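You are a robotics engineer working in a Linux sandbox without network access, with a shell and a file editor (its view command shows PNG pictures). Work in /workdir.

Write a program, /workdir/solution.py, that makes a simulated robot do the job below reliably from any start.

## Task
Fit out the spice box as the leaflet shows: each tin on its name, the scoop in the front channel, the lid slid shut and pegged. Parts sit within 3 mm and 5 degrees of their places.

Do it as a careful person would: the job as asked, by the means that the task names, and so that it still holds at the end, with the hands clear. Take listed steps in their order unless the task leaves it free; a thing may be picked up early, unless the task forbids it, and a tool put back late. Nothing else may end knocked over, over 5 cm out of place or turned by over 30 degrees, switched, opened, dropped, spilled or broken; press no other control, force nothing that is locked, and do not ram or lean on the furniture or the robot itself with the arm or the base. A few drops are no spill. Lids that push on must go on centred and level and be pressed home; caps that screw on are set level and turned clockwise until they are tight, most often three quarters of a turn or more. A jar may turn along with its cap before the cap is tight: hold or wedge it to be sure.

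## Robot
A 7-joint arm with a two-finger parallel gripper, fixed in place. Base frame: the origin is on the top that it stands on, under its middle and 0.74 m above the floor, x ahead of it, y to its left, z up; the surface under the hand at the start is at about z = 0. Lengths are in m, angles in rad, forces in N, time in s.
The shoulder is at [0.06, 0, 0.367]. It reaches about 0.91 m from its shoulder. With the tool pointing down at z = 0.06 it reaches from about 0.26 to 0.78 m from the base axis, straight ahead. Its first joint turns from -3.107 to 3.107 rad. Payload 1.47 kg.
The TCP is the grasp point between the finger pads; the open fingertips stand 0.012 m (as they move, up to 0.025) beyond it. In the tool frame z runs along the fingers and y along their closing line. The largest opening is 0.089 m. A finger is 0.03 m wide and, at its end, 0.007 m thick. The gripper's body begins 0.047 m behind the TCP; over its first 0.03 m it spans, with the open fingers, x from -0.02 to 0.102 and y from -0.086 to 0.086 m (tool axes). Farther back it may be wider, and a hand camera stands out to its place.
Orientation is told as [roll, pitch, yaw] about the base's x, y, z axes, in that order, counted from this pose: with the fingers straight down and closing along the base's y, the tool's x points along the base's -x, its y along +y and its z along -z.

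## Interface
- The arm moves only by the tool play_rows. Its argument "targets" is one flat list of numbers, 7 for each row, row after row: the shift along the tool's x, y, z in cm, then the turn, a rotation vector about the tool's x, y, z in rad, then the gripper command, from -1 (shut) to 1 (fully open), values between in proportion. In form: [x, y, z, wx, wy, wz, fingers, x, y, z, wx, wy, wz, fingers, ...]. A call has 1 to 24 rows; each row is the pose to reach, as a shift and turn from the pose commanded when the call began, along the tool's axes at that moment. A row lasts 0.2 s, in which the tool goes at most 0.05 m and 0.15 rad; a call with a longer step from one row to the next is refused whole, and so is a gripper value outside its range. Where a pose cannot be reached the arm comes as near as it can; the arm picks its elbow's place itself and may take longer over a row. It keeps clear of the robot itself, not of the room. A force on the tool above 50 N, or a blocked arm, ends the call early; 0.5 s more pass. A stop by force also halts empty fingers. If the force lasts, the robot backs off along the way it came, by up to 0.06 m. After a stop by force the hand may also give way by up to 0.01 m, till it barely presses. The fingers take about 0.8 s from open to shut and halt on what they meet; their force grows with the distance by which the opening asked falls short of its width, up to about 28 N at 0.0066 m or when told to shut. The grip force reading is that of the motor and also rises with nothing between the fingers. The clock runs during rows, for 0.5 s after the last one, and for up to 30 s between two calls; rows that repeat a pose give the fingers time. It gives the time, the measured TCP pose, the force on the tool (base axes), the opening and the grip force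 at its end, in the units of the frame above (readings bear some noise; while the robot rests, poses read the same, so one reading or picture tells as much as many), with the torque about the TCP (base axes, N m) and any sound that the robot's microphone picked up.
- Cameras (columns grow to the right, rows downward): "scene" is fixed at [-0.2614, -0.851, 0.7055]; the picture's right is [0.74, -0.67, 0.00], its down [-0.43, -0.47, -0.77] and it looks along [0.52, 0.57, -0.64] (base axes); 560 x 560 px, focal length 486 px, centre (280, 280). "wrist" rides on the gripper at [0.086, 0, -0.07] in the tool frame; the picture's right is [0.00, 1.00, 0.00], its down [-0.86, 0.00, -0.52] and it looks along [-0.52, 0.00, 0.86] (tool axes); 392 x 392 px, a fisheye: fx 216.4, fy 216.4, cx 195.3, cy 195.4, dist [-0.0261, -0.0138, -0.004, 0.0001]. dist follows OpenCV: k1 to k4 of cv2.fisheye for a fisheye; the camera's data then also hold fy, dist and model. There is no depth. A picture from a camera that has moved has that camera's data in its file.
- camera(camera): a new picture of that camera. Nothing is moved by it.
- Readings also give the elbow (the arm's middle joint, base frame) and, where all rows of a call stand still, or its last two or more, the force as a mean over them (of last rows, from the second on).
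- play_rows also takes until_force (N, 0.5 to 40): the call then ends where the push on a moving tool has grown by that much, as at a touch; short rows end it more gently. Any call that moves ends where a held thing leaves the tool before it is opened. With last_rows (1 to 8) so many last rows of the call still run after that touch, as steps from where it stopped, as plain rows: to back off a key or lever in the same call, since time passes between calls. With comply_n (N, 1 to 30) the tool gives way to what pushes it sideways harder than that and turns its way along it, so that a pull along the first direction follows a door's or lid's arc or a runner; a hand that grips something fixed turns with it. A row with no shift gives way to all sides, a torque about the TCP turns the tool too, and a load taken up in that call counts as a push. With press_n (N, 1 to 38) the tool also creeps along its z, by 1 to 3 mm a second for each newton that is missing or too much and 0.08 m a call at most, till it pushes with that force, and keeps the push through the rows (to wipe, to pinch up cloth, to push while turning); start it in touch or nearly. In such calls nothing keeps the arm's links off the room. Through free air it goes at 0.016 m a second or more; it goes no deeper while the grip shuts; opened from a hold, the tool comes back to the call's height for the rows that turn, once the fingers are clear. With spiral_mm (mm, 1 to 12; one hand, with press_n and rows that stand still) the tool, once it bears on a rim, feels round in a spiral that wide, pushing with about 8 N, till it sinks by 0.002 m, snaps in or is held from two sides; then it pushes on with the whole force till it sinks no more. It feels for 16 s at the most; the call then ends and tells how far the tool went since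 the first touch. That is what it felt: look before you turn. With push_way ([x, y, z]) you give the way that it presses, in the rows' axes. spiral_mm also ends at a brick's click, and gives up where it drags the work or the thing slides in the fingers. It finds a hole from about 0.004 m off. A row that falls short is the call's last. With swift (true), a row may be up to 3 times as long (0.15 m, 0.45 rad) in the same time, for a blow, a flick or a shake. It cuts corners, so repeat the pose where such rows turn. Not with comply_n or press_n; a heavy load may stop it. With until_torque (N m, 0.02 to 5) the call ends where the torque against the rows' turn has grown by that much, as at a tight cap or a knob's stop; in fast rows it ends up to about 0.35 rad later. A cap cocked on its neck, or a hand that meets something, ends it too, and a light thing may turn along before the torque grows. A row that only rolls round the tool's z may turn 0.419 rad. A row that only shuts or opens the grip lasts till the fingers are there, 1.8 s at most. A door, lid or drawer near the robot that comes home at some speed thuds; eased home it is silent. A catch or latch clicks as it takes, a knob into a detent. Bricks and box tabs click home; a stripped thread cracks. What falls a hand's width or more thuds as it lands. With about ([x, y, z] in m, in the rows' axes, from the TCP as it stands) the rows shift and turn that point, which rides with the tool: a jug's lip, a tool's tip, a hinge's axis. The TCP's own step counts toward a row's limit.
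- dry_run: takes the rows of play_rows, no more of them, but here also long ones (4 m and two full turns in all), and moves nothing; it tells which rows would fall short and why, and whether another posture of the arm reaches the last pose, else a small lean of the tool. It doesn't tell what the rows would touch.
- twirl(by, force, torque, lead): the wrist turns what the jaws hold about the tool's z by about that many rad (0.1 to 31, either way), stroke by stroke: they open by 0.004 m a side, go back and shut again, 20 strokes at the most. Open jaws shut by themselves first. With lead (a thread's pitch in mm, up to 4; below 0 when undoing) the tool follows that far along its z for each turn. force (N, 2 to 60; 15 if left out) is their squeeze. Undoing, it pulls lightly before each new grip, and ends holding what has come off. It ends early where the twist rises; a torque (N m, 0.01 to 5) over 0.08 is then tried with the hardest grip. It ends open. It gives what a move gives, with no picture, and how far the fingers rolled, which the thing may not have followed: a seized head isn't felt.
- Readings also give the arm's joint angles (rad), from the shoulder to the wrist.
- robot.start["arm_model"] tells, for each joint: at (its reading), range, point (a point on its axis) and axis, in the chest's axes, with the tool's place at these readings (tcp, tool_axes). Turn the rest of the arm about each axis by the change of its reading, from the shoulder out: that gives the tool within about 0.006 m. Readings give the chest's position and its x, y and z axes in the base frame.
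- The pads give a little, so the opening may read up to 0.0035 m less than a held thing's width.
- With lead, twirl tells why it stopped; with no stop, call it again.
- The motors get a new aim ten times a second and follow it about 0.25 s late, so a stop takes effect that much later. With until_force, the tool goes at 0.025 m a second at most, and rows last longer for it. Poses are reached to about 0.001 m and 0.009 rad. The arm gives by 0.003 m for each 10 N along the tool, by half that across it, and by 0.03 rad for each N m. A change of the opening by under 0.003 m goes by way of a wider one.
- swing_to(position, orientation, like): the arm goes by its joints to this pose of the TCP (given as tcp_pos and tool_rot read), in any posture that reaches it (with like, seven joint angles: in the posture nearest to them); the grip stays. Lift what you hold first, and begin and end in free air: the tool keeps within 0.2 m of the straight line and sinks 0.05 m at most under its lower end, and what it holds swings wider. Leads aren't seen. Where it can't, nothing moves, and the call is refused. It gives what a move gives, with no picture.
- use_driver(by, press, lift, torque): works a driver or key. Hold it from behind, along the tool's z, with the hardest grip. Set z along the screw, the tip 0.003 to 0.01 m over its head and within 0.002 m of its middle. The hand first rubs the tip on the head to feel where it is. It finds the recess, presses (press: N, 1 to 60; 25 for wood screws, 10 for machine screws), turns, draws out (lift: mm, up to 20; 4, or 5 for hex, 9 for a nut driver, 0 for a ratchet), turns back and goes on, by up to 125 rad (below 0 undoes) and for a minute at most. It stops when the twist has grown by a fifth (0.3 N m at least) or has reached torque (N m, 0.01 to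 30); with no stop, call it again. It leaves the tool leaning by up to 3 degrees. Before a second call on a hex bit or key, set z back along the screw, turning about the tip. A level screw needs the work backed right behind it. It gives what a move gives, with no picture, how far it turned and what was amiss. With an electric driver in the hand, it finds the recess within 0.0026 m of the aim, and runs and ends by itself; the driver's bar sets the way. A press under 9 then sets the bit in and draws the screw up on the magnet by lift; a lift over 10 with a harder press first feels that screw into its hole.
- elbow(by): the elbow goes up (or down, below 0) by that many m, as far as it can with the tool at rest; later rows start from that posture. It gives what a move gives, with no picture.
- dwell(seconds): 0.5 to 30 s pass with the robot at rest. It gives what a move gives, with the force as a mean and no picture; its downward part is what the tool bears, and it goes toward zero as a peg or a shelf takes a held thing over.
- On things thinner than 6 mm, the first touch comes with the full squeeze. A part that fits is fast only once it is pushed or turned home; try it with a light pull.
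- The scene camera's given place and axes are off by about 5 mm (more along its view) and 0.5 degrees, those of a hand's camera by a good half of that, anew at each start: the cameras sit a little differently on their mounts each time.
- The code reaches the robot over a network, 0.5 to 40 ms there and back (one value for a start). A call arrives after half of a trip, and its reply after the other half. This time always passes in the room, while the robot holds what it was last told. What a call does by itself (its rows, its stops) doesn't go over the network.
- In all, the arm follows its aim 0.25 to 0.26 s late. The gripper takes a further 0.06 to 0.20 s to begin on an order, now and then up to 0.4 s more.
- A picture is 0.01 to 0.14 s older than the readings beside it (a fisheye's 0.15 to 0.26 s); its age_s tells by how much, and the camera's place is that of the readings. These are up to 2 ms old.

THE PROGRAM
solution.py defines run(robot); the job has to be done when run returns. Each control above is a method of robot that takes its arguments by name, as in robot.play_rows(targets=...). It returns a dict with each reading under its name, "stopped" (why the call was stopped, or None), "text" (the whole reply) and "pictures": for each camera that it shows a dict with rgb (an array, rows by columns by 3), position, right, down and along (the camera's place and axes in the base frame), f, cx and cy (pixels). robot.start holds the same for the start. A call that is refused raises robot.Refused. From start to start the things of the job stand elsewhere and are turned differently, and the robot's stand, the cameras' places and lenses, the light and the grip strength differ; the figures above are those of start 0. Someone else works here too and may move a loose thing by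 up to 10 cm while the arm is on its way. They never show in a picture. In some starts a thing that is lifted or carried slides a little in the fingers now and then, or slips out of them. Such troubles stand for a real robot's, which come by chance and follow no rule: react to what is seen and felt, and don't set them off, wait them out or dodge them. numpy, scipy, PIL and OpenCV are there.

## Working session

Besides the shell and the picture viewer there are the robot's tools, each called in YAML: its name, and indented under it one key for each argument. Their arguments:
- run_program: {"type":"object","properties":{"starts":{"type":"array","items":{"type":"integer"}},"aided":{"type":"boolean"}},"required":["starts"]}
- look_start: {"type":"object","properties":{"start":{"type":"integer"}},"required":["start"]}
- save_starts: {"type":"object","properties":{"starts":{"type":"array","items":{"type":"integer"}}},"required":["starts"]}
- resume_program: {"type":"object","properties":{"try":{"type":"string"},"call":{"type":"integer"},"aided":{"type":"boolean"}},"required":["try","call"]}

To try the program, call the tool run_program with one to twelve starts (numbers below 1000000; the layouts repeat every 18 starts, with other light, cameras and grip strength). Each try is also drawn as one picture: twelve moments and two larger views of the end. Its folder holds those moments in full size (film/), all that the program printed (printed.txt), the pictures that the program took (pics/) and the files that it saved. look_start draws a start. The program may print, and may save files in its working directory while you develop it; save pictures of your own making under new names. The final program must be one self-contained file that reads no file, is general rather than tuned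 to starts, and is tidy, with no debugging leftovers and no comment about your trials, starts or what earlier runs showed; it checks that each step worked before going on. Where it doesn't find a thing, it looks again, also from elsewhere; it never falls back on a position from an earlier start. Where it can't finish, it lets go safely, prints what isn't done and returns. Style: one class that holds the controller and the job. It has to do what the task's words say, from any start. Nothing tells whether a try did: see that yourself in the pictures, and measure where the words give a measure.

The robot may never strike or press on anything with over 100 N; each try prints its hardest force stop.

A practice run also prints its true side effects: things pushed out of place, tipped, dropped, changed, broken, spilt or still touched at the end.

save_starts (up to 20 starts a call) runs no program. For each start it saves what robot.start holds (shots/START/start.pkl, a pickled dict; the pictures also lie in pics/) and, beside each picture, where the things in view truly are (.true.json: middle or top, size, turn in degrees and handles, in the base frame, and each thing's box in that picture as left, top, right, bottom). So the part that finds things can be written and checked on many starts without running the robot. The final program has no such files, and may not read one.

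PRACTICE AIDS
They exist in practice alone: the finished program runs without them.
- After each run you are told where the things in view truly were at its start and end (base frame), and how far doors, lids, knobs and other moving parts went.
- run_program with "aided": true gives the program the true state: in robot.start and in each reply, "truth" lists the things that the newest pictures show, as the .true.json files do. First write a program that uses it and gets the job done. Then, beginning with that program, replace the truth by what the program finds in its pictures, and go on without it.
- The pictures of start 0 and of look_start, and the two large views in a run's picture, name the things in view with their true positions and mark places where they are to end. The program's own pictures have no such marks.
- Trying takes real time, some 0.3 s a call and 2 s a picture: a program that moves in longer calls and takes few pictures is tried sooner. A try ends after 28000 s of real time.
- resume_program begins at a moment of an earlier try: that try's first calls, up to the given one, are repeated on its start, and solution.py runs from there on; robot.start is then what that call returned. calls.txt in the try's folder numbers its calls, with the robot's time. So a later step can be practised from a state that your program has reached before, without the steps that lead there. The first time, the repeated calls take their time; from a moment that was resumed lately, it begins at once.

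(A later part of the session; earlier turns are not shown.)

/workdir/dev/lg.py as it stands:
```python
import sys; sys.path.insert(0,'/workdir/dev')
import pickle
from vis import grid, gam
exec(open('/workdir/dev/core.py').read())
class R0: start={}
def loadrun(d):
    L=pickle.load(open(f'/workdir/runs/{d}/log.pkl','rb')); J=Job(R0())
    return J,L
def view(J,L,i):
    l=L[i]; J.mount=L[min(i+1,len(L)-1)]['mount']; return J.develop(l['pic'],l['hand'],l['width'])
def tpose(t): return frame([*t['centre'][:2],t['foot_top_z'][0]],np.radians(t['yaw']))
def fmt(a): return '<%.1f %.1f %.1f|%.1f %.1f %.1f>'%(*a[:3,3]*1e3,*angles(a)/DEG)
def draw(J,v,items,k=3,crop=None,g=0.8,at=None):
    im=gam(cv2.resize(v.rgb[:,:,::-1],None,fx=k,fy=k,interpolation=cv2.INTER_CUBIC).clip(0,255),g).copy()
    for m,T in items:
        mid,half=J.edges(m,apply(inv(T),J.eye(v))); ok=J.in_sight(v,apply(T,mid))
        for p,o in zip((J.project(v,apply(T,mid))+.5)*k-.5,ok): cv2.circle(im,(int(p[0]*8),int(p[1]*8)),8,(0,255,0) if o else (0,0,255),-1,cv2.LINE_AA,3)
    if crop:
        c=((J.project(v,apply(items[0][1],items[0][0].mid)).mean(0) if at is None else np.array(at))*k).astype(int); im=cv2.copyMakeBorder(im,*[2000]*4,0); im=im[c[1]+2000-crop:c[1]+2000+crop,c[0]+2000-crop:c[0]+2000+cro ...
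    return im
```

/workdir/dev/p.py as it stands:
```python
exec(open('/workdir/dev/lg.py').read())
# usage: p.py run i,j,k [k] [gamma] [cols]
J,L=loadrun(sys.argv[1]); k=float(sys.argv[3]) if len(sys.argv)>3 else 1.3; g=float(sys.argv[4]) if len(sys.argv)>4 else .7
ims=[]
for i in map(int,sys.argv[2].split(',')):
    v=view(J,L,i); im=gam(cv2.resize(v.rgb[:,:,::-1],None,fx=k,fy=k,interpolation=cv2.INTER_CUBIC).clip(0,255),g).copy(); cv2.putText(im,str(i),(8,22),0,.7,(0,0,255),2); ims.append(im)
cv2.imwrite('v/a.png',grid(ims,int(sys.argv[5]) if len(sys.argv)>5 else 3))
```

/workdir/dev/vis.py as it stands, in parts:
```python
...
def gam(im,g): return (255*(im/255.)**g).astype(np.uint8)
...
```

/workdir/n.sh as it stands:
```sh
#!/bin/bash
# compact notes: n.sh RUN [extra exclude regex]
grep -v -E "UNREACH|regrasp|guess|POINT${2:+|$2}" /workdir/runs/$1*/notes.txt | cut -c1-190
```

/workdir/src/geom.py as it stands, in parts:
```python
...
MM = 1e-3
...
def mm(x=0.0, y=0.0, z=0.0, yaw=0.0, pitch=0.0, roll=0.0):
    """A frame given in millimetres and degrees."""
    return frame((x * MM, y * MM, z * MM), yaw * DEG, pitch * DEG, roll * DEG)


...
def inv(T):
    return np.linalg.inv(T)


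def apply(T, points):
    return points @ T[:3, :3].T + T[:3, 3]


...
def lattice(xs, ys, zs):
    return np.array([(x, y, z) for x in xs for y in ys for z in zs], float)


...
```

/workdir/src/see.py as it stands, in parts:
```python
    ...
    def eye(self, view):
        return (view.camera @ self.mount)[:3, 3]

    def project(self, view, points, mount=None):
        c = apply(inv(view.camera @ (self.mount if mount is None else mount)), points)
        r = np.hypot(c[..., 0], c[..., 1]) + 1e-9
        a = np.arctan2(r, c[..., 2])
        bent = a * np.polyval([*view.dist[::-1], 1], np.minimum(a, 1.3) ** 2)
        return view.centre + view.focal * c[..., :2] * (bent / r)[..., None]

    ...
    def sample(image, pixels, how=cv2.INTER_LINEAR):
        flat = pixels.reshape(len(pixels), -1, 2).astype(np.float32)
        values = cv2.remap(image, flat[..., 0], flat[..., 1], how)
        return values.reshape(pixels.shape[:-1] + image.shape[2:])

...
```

run_program:
  starts: [16,2,9,5]
  aided: true

```text
start 16: the program ran to its end; ended at 952 s after 590 calls; force stops 0; side effects: none; picture: runs/031_start16/film.png
truly, at the start (base frame, m): spice box middle [0.314, 0.098, 0.035], turned -25.0 degrees; long divider middle [0.608, -0.022, 0.032], turned -44.0 degrees; short divider middle [0.6, 0.07, 0.032], turned -44.0 degrees; short divider middle [0.7, -0.028, 0.032], turned -44.0 degrees; turmeric tin middle [0.156, 0.334, 0.033], turned -21.0 degrees; chilli tin middle [0.272, 0.353, 0.033], turned -39.0 degrees; cumin tin middle [0.086, 0.375, 0.033], turned 155.0 degrees; kokum tin middle [0.207, 0.402, 0.033], turned -48.0 degrees; salt tin middle [0.221, 0.285, 0.033], turned -12.0 degrees; coriander tin middle [0.141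, 0.451, 0.033], turned -57.0 degrees; spice scoop middle [0.105, 0.266, 0.022], turned -37.0 degrees; sliding lid middle [0.495, -0.103, 0.024], turned -44.0 degrees; lid peg middle [0.624, -0.235, 0.007], turned 148.0 degrees; divider board middle [0.562, -0.068, 0.016], turned -44.0 degrees; spice box leaflet middle [0.454, 0.419, 0.133], turned -44.0 degrees
truly, at the end (base frame, m): spice box middle [0.311, 0.095, 0.035], turned -25.0 degrees; sliding lid middle [0.313, 0.094, 0.072], turned -25.0 degrees; lid peg middle [0.624, -0.235, 0.007], turned 148.0 degrees; tin board middle [0.162, 0.342, 0.008], turned -37.0 degrees; spice box leaflet middle [0.454, 0.419, 0.133], turned -44.0 degrees; divider board middle [0.562, -0.069, 0.016], turned -44.0 degrees
Mishap: the fingers did not close on the peg.
Mishap: found no way to take the peg.
Mishap: the peg is no longer where it was seen.
Mishap: the peg is no longer where it was seen.
fitted 11

start 2: the program ran to its end; ended at 873 s after 457 calls; force stops 0; side effects: none; picture: runs/031_start2/film.png
truly, at the start (base frame, m): spice box middle [0.248, 0.191, 0.035], turned -178.0 degrees; long divider middle [0.356, -0.047, 0.032], turned -90.0 degrees; short divider middle [0.416, 0.023, 0.032], turned -90.0 degrees; short divider middle [0.416, -0.117, 0.032], turned -90.0 degrees; turmeric tin middle [0.271, 0.54, 0.033], turned -92.0 degrees; chilli tin middle [0.327, 0.435, 0.033], turned -110.0 degrees; cumin tin middle [0.297, 0.618, 0.033], turned -101.0 degrees; kokum tin middle [0.352, 0.513, 0.033], turned -119.0 degrees; salt tin middle [0.258, 0.451, 0.033], turned -33.0 degrees; coriander tin middle [0.378, 0.591, 0.033], turned -128.0 degrees; spice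 scoop middle [0.191, 0.566, 0.022], turned -108.0 degrees; sliding lid middle [0.219, -0.023, 0.024], turned -90.0 degrees; lid peg middle [0.223, -0.192, 0.018], turned 159.0 degrees; tin board middle [0.281, 0.537, 0.008], turned -108.0 degrees; spice box leaflet middle [0.565, 0.365, 0.133], turned -93.0 degrees
truly, at the end (base frame, m): spice box middle [0.269, 0.24, 0.035], turned 140.0 degrees; long divider middle [0.261, 0.225, 0.032], turned -40.0 degrees; short divider middle [0.402, 0.005, 0.021], turned -90.0 degrees; short divider middle [0.418, -0.119, 0.032], turned -90.0 degrees; turmeric tin middle [0.271, 0.54, 0.033], turned -92.0 degrees; chilli tin middle [0.327, 0.435, 0.033], turned -110.0 degrees; cumin tin middle [0.297, 0.618, 0.033], turned -101.0 degrees; kokum tin middle [0.352, 0.513, 0.033], turned -119.0 degrees; salt tin middle [0.258, 0.451, 0.033], turned -33.0 degrees; coriander tin middle [0.378, 0.591, 0.033], turned -128.0 degrees; spice scoop middle [0.191, 0.566, 0.022], turned -108.0 degrees; sliding lid middle [0.222, -0.024, 0.024], turned -90.0 degrees; lid peg middle [0.223, -0.192, 0.018], turned 159.0 degrees; divider board middle [0.294, -0.048, 0.016], turned -90.0 degrees; spice box leaflet middle [0.565, 0.365, 0.133], turned -93.0 degrees
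Mishap: the short divider slipped out of the fingers.
Mishap: the fingers met something on their way to the short divider.
Mishap: the fingers met something on their way to the short divider.
Mishap: the short divider could not be turned the right way up.
fitted 1

start 9: the program ran to its end; ended at 847 s after 607 calls; force stops 0; side effects: none; picture: runs/031_start9/film.png
truly, at the start (base frame, m): spice box middle [0.313, 0.196, 0.035], turned -88.0 degrees; long divider middle [0.41, -0.097, 0.032], turned -90.0 degrees; short divider middle [0.47, -0.028, 0.032], turned -90.0 degrees; short divider middle [0.47, -0.168, 0.032], turned -90.0 degrees; turmeric tin middle [0.309, 0.484, 0.033], turned -69.0 degrees; chilli tin middle [0.4, 0.41, 0.033], turned -87.0 degrees; cumin tin middle [0.302, 0.566, 0.033], turned -78.0 degrees; kokum tin middle [0.394, 0.491, 0.033], turned -96.0 degrees; salt tin middle [0.299, 0.412, 0.033], turned -1.0 degrees; coriander tin middle [0.387, 0.573, 0.033], turned -105.0 degrees; spice scoop middle [0.224, 0.477, 0.022], turned -85.0 degrees; sliding lid middle [0.29, -0.054, 0.024], turned 97.0 degrees; lid peg middle [0.265, -0.207, 0.029], turned -90.0 degrees; divider board middle [0.345, -0.097, 0.016], turned -90.0 degrees; spice box leaflet middle [0.606, 0.334, 0.133], turned -95.0 degrees
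truly, at the end (base frame, m): spice box middle [0.312, 0.195, 0.035], turned -89.0 degrees; sliding lid middle [0.312, 0.193, 0.072], turned -89.0 degrees; lid peg middle [0.314, 0.108, 0.061], turned 81.0 degrees; divider board middle [0.345, -0.097, 0.016], turned -90.0 degrees; spice box leaflet middle [0.606, 0.334, 0.133], turned -95.0 degrees; tin board middle [0.319, 0.485, 0.008], turned -85.0 degrees
The spice box is fitted out, shut and pegged.
fitted 12

start 5: the program ran to its end; ended at 1085 s after 772 calls; force stops 0; side effects: none; picture: runs/031_start5/film.png
truly, at the start (base frame, m): spice box middle [0.274, 0.172, 0.035], turned -96.0 degrees; long divider middle [0.354, -0.086, 0.032], turned -90.0 degrees; short divider middle [0.415, -0.016, 0.032], turned -90.0 degrees; short divider middle [0.414, -0.156, 0.032], turned -90.0 degrees; turmeric tin middle [0.279, 0.457, 0.033], turned -57.0 degrees; chilli tin middle [0.384, 0.403, 0.033], turned -75.0 degrees; cumin tin middle [0.255, 0.536, 0.033], turned -66.0 degrees; kokum tin middle [0.36, 0.481, 0.033], turned -84.0 degrees; salt tin middle [0.303, 0.379, 0.033], turned -48.0 degrees; coriander tin middle [0.337, 0.56, 0.033], turned -93.0 degrees; spice scoop middle [0.212, 0.445, 0.021], turned 93.0 degrees; sliding lid middle [0.217, -0.061, 0.024], turned -90.0 degrees; lid peg middle [0.222, -0.281, 0.018], turned -67.0 degrees; spice box leaflet middle [0.566, 0.298, 0.133], turned -91.0 degrees; divider board middle [0.289, -0.085, 0.016], turned -90.0 degrees
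truly, at the end (base frame, m): spice box middle [0.276, 0.17, 0.035], turned -97.0 degrees; sliding lid middle [0.275, 0.166, 0.072], turned -97.0 degrees; lid peg middle [0.264, 0.083, 0.061], turned 115.0 degrees; divider board middle [0.289, -0.085, 0.016], turned -90.0 degrees; spice box leaflet middle [0.566, 0.298, 0.133], turned -91.0 degrees; tin board middle [0.288, 0.46, 0.008], turned -73.0 degrees
Mishap: the coriander is no longer where it was seen.
The spice box is fitted out, shut and pegged.
fitted 12
```

```bash
cd /workdir; ./n.sh 031_start16 "truth|home|down|seated|hold| grip (tur|chi|cum|kok|sal|cor)|(take|spot) (tur|chi|cum|kok|sal|cor)" | tail -60
```

```text
  78 c47 v13 spot long divider 0.96 <607.2 -22.4 10.0|135.7 0.0 0.0>
  78 c48 v13 take long divider 0.0 <607.2 -22.4 60.0|135.7 0.0 0.0>
  82 c52 v14 spot long divider 0.91 <607.2 -22.4 10.0|135.7 0.0 0.0>
 100 c63 v14 grip long divider 0.0047 <0.5 -0.1 -0.2|0.3 0.1 -0.1> False
 119 c76 v15 wall 0.2 0.8
 149 c98 v17 spot short divider 0.85 <598.4 69.6 10.0|135.7 0.0 0.0>
 149 c99 v17 take short divider 0.0 <582.7 84.9 60.0|135.7 0.0 0.0>
 154 c103 v18 spot short divider 0.93 <598.5 69.4 10.0|135.7 0.0 0.0>
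 169 c112 v18 grip short divider 0.0048 <0.0 0.1 -0.3|0.0 0.1 -0.1> False
 191 c125 v19 wall -0.1 -1.1
 217 c142 v21 spot short divider 0.88 <698.4 -29.0 10.0|135.5 0.0 0.0>
 217 c143 v21 take short divider 0.0 <682.7 -13.6 60.0|135.5 0.0 0.0>
 221 c147 v22 spot short divider 0.89 <698.2 -28.6 10.0|135.6 0.0 0.0>
 233 c153 v22 grip short divider 0.0046 <0.3 -0.6 -0.6|0.3 0.0 0.0> False
 255 c166 v23 wall -0.1 -0.5
 613 c409 v49 spot scoop 0.83 <105.3 262.7 10.0|-36.7 0.0 0.0>
 636 c422 v49 grip scoop 0.0119 <0.1 -0.3 -2.1|0.2 0.0 -0.1> False
 638 c426 v49 park 0.6 0.6 <-0.2 539.9 0.0|20.0 0.0 0.0> <-27.0 530.2 29.0|20.0 -40.0 -0.0>
 675 c446 v53 spot scoop 0.74 <-3.0 537.6 0.0|21.0 0.0 0.0>
 675 c447 v53 take scoop 0.1 <-26.3 528.6 28.5|-159.0 0.0 0.0>
 685 c451 v54 spot scoop 0.67 <-3.1 537.6 0.0|20.8 0.0 0.0>
 697 c458 v54 grip scoop 0.0122 <0.1 -0.3 -0.1|-0.1 -0.2 0.0> False
 744 c486 v60 spot lid 0.8 <494.2 -103.9 10.0|-44.3 0.0 0.0>
 744 c487 v60 take lid 1.7 <494.2 -103.9 46.0|-74.3 0.0 0.0>
 754 c491 v61 spot lid 0.6 <494.2 -103.9 10.0|-44.3 0.0 0.0>
 769 c501 v61 grip lid 0.0209 <-0.0 0.1 -0.2|0.1 -0.3 -0.1> False
 783 c512 v62 porch <173.3 -0.3 11.0|0.1 -3.2 -1.8> [-1.4, -0.9, -1.4]
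 792 c517 v63 entered <136.5 -2.4 -1.1|-2.5 -1.1 0.5> [0.9, 1.4, -0.6]
 798 c521 v64 slide <73.2 0.9 0.6|-0.2 -0.1 0.1> <312.9 95.0 0.0|-24.2 0.0 0.0> [0.6, 0.8, -1.1]
 804 c525 v65 slide <16.5 1.1 0.9|0.4 -0.2 0.2> <312.3 94.8 0.0|-24.8 0.0 0.0> [3.0, 2.3, -0.8]
 808 c529 v66 slide <-0.6 0.9 1.4|0.6 -0.3 0.1> <310.2 94.2 0.0|-25.1 0.0 0.0> [4.3, -2.0, -1.4]
 832 c539 v68 spot peg 0.02 <318.9 153.8 63.1|0.0 0.0 0.0>
 832 c539 v68 spot peg 0.4 <312.6 96.7 63.1|0.0 0.0 0.0>
 844 c548 v71 spot peg 0.26 <313.1 99.0 63.1|0.0 0.0 0.0>
 844 c548 v71 inspect peg 0.37 <305.3 98.7 61.8|-17.0 14.2 -0.0>
 873 c556 v71 grip peg 0.0202 <-0.4 0.5 0.0|0.1 0.1 -0.0> False
 873 c556 v71 TROUBLE the fingers did not close on the peg
 890 c572 v75 spot peg 0.25 <313.6 96.0 63.1|0.0 0.0 0.0>
 890 c572 v75 inspect peg 0.52 <307.8 87.3 85.7|-173.2 23.5 -180.0>
 890 c572 v75 TROUBLE found no way to take the peg
 927 c577 v76 spot peg 0.02 <320.9 153.0 63.1|0.0 0.0 0.0>
 927 c577 v76 spot peg 0.52 <313.0 96.7 63.1|0.0 0.0 0.0>
 927 c578 v76 take peg 0.3 <313.0 96.7 111.1|160.0 0.0 0.0>
 932 c581 v77 spot peg 0.33 <313.0 96.5 63.1|0.0 0.0 0.0>
 932 c581 v77 TROUBLE the peg is no longer where it was seen
 947 c586 v78 spot peg 0.02 <276.4 178.5 63.1|0.0 0.0 0.0>
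 947 c586 v78 spot peg 0.46 <315.1 109.1 63.1|0.0 0.0 0.0>
 947 c587 v78 take peg 0.3 <315.1 109.1 111.1|160.0 0.0 0.0>
 952 c590 v79 spot peg 0.16 <312.3 102.6 63.1|0.0 0.0 0.0>
 952 c590 v79 TROUBLE the peg is no longer where it was seen
```

```bash
cd /workdir; ./n.sh 031_start2 | tail -70
```

```text
  95 c66 v15 room <268.3 241.9 0.0|140.1 0.0 0.0> <-3.5 -76.0 78.0|0.0 0.0 0.0>
 126 c89 v17 moved <268.2 241.3 0.0|139.9 0.0 0.0>
 134 c92 v18 spot long divider 0.99 <355.9 -45.7 10.0|90.1 0.0 0.0>
 134 c93 v18 take long divider 0.0 <355.9 -45.7 60.0|90.1 0.0 0.0>
 138 c97 v19 spot long divider 0.98 <355.8 -45.7 10.0|90.1 0.0 0.0>
 154 c107 v19 grip long divider 0.0048 <0.3 0.0 -0.1|-0.3 -0.2 -0.1> False
 162 c114 v20 truth [-0.7 -0.  -0.4] tilt 0 exp 0 w 4.8
 173 c120 v20 wall 0.0 0.4
 177 c123 v20 down long divider <0.2 -0.0 47.7|-0.1 0.1 -0.2>
 183 c129 v20 down long divider <-1.1 1.4 49.0|0.4 0.1 -0.2>
 187 c133 v20 down long divider <0.3 -0.7 47.5|-0.1 -0.2 0.2>
 196 c142 v20 down long divider <0.6 -0.4 47.5|-0.1 -0.1 -0.2>
 200 c146 v20 down long divider <0.1 0.5 41.1|-0.1 0.1 -0.1>
 205 c148 v20 home <-0.6 -0.3 0.1|-0.1 0.1 0.1>
 212 c155 v21 seated long divider 0.98 0.36 <0.1 -0.4 -0.1|-0.1 0.0 0.0>
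 220 c158 v22 spot short divider 1.0 <416.1 24.5 10.0|90.1 0.0 0.0>
 220 c159 v22 take short divider 0.1 <416.1 46.5 60.0|90.1 0.0 0.0>
 225 c163 v23 spot short divider 0.93 <415.9 24.5 10.0|90.1 0.0 0.0>
 238 c171 v23 grip short divider 0.0048 <-0.1 -0.1 -0.0|-0.4 -0.1 -0.2> False
 240 c173 v23 TROUBLE the short divider slipped out of the fingers
 241 c174 v23 STOP stopped in row 3: the held thing left the tool; the commanded pose is now the measured one <417.3 45.6 107.0|89.7 -0.1 -0.2>
 258 c188 v27 spot short divider 0.49 <417.0 23.1 12.4|-90.7 0.0 90.0>
 258 c188 v27 inspect short divider 0.79 <415.7 23.5 28.7|-89.8 -0.1 111.0>
 258 c188 v27 notches 1.027 0.013
 300 c201 v27 TROUBLE the fingers met something on their way to the short divider
 322 c217 v31 spot short divider 0.47 <417.0 23.2 12.4|-90.7 0.0 90.0>
 322 c217 v31 inspect short divider 0.82 <415.5 23.3 27.8|-89.9 -0.1 110.6>
 322 c217 v31 notches 0.973 0.012
 357 c227 v31 hook <370.4 45.5 46.1|137.7 0.0 0.0> <370.2 46.0 45.7|137.7 0.1 -0.3>
 381 c242 v35 spot short divider 0.46 <417.1 21.1 12.4|-89.7 -0.0 90.0>
 381 c242 v35 inspect short divider 0.78 <417.5 20.9 29.3|-89.9 0.1 112.6>
 381 c242 v35 notches 1.019 0.013
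 416 c251 v35 hook <375.7 40.4 47.6|137.8 0.0 0.0> <375.8 40.1 46.8|137.8 0.0 -0.1>
 439 c266 v39 spot short divider 0.47 <417.1 19.7 12.4|-89.9 0.0 90.0>
 439 c266 v39 inspect short divider 0.73 <417.3 19.6 26.5|-90.1 -0.1 105.1>
 439 c266 v39 notches 1.117 0.022
 483 c279 v39 TROUBLE the fingers met something on their way to the short divider
 503 c293 v43 spot short divider 0.54 <421.3 20.5 12.4|-87.5 0.0 90.0>
 503 c293 v43 inspect short divider 0.74 <418.2 19.8 29.7|-89.9 0.1 112.9>
 503 c293 v43 notches 1.091 0.014
 541 c307 v43 hook <376.5 39.3 47.9|137.5 0.0 0.0> <377.3 39.2 48.5|137.5 0.0 -0.3>
 566 c323 v47 spot short divider 0.48 <422.7 17.7 12.4|-87.6 0.0 90.0>
 566 c323 v47 inspect short divider 0.78 <419.7 17.0 30.1|-90.1 0.2 113.6>
 566 c323 v47 notches 1.024 0.016
 603 c337 v47 hook <378.2 36.6 48.5|137.5 0.0 0.0> <377.7 36.7 48.5|137.5 0.3 -0.2>
 627 c352 v51 spot short divider 0.47 <421.0 14.1 12.4|-92.7 0.0 90.0>
 627 c352 v51 inspect short divider 0.74 <422.5 14.6 31.3|-90.1 0.1 115.5>
 627 c352 v51 notches 1.021 0.015
 627 c352 v51 near short divider <417.7 -109.5 10.0|89.8 0.0 0.0>
 664 c361 v51 hook <382.7 32.9 49.6|137.5 0.0 0.0> <382.7 32.7 49.8|137.8 0.2 0.0>
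 688 c377 v55 spot short divider 0.43 <421.3 12.7 12.4|-92.3 0.0 90.0>
 688 c377 v55 inspect short divider 0.81 <423.0 13.3 31.8|-90.1 0.1 116.3>
 688 c377 v55 notches 1.117 0.016
 688 c377 v55 near short divider <417.9 -109.8 10.0|89.8 0.0 0.0>
 724 c388 v55 hook <384.9 30.4 50.0|137.2 0.0 0.0> <385.5 29.9 50.1|137.2 -0.1 0.2>
 748 c403 v59 spot short divider 0.44 <421.1 13.2 12.4|-91.7 0.0 90.0>
 748 c403 v59 inspect short divider 0.75 <422.8 13.7 30.9|-90.2 0.0 115.5>
 748 c403 v59 notches 1.061 0.015
 748 c403 v59 near short divider <417.7 -108.8 10.0|89.8 0.0 0.0>
 788 c417 v59 hook <383.1 32.1 49.1|137.3 0.0 0.0> <383.4 32.0 49.3|137.5 0.0 0.2>
 812 c432 v63 spot short divider 0.42 <421.6 12.1 12.4|-92.4 0.0 90.0>
 812 c432 v63 inspect short divider 0.82 <423.6 12.5 32.1|-90.2 0.2 116.6>
 812 c432 v63 notches 1.1 0.014
 812 c432 v63 near short divider <418.1 -111.9 10.0|89.7 0.0 0.0>
 849 c442 v63 hook <385.6 29.6 50.4|137.2 0.0 0.0> <387.1 29.1 50.6|137.5 0.2 0.1>
 874 c457 v67 spot short divider 0.47 <420.7 5.6 12.4|-91.7 0.0 90.0>
 874 c457 v67 inspect short divider 0.75 <422.1 5.6 30.9|-90.2 0.2 114.9>
 874 c457 v67 notches 1.1 0.011
 874 c457 v67 TROUBLE the short divider could not be turned the right way up
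```

```bash
cd /workdir; grep -E "regrasp|UNREACH" runs/031_start2/notes.txt | cut -c1-200 | head -20; grep -E "guess peg" runs/031_start16/notes.txt | cut -c1-150; grep POINT runs/031_start2/notes.txt; python dev/p.py 031_start2 22,24,25,26,27,29 1.4 0.8 3
```

```text
 258 c188 v27 regrasp 12.5 <30.0 23.2 22.0|-180.0 0.0 90.0> 0.044 0.0505
 439 c266 v39 regrasp 7.3 <19.9 25.8 22.0|140.0 0.0 90.0> 0.044 0.056
 815 c536 v67 guess peg 0.13 <298.1 159.2 63.1|0.0 0.0 0.0>
 880 c563 v72 guess peg 0.38 <312.5 91.4 63.1|0.0 0.0 0.0>
 880 c563 v72 guess peg 0.03 <187.2 165.7 17.0|0.0 90.0 -62.1>
 913 c574 v75 guess peg 0.13 <298.1 159.2 63.1|0.0 0.0 0.0>
 935 c583 v77 guess peg 0.13 <298.1 159.2 63.1|0.0 0.0 0.0>
 126 c89 v17 POINT 0
 212 c155 v21 POINT 1
 240 c173 v23 POINT 1
 300 c201 v27 POINT 1
 483 c279 v39 POINT 1
 874 c457 v67 POINT 1
```

View /workdir/v/a.png

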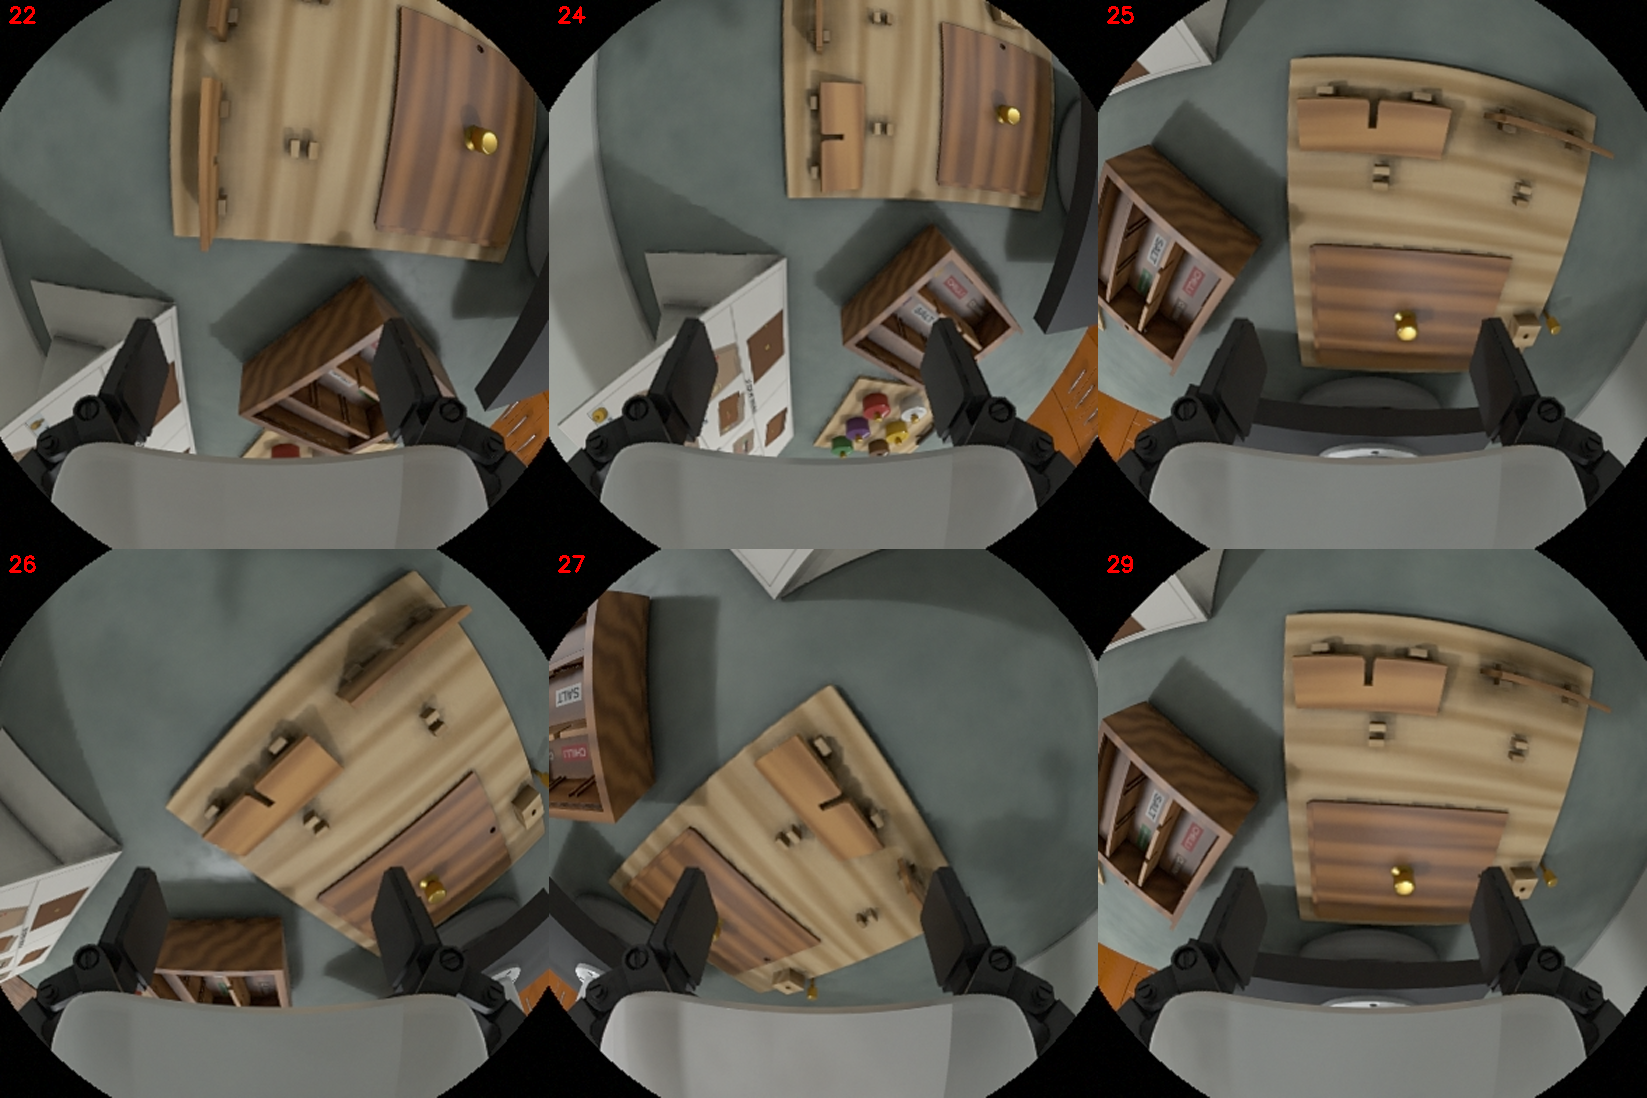

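```bash
cd /workdir; cat dev/r1.py | head -20; cat > dev/c1.py <<'E'
exec(open('/workdir/dev/lg.py').read())
J,L=loadrun('031_start2')
ims=[]
for i,P in [(25,mm(355.8,-45.7,10,90.1)),(22,mm(355.8,-45.7,10,90.1)),(67,mm(355.8,-45.7,10,90.1)),(65,mm(355.8,-45.7,10,90.1))]:
    v=view(J,L,i)
    for z in (0,12):
        g=MM*lattice(np.arange(-80,130,.25),np.arange(-85,25,.25),[z]).reshape(840,440,3)
        a=gam(J.sample(v.rgb[:,:,::-1].copy(),J.project(v,apply(P,g)),cv2.INTER_CUBIC).clip(0,255),.9).copy()
        for x in range(-80,130,10): cv2.line(a,(0,(x+80)*4),(8 if x%50 else 25,(x+80)*4),(0,0,255))
        for y in range(-80,25,10): cv2.line(a,((y+85)*4,0),((y+85)*4,8 if y else 25),(0,0,255))
        if z: ims.append(a)
    print(i,np.round(apply(inv(P),J.eye(v))*1e3))
cv2.imwrite('v/a.png',np.hstack(ims))
E
python dev/c1.py
```

```text
exec(open('/workdir/dev/lg.py').read())
def rect(J,v,T,x0,x1,y0,y1,z,s=8,g=0.6):
    xs=np.arange(x0,x1,1/s); ys=np.arange(y1,y0,-1/s)
    P=np.stack(np.meshgrid(xs,ys,[z]),-1)[:,:,0]*MM
    im=gam(J.sample(v.rgb,J.project(v,apply(T,P)),cv2.INTER_CUBIC)[:,:,::-1].clip(0,255),g).copy()
    for x in range(int(np.ceil(x0/5))*5,x1,5): cv2.line(im,(int((x-x0)*s),0),(int((x-x0)*s),8),(0,255,0)); cv2.putText(im,str(x),(int((x-x0)*s)-8,20),0,.35,(0,255,0))
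    for y in range(int(np.ceil(y0/5))*5,y1,5): cv2.line(im,(0,int((y1-y)*s)),(8,int((y1-y)*s)),(0,255,0)); cv2.putText(im,str(y),(10,int((y1-y)*s)+4),0,.35,(0,255,0))
    return im
if __name__=='__main__':
    J,L=loadrun('019_start1'); ims=[]
    for i in (55,56):
        v=view(J,L,i); T=L[i]['hand']@L[i]['gripped']
        ims+=[rect(J,v,T,-105,-70,55,90,5,10),rect(J,v,T,-105,-70,-90,-55,5,10)]
    # box porch from nearest views
    for y0,y1 in ((55,90),(-90,-55)):
        c=np.array([.088,(y0+y1)/2e3,.069]); d=[]
        for i,l in enumerate(L[:55]):
            if l['box'] is None: continue
            v=view(J,L,i); B=L[i+1]['box']; p=apply(B,c)
            if J.in_sight(v,p[None])[0]: d.append((np.linalg.norm(J.eye(v)-p),i))
25 [ 69. -52. 235.]
22 [ 34. -23. 214.]
67 [ 130. -110.  204.]
65 [ 50. -57. 235.]
```

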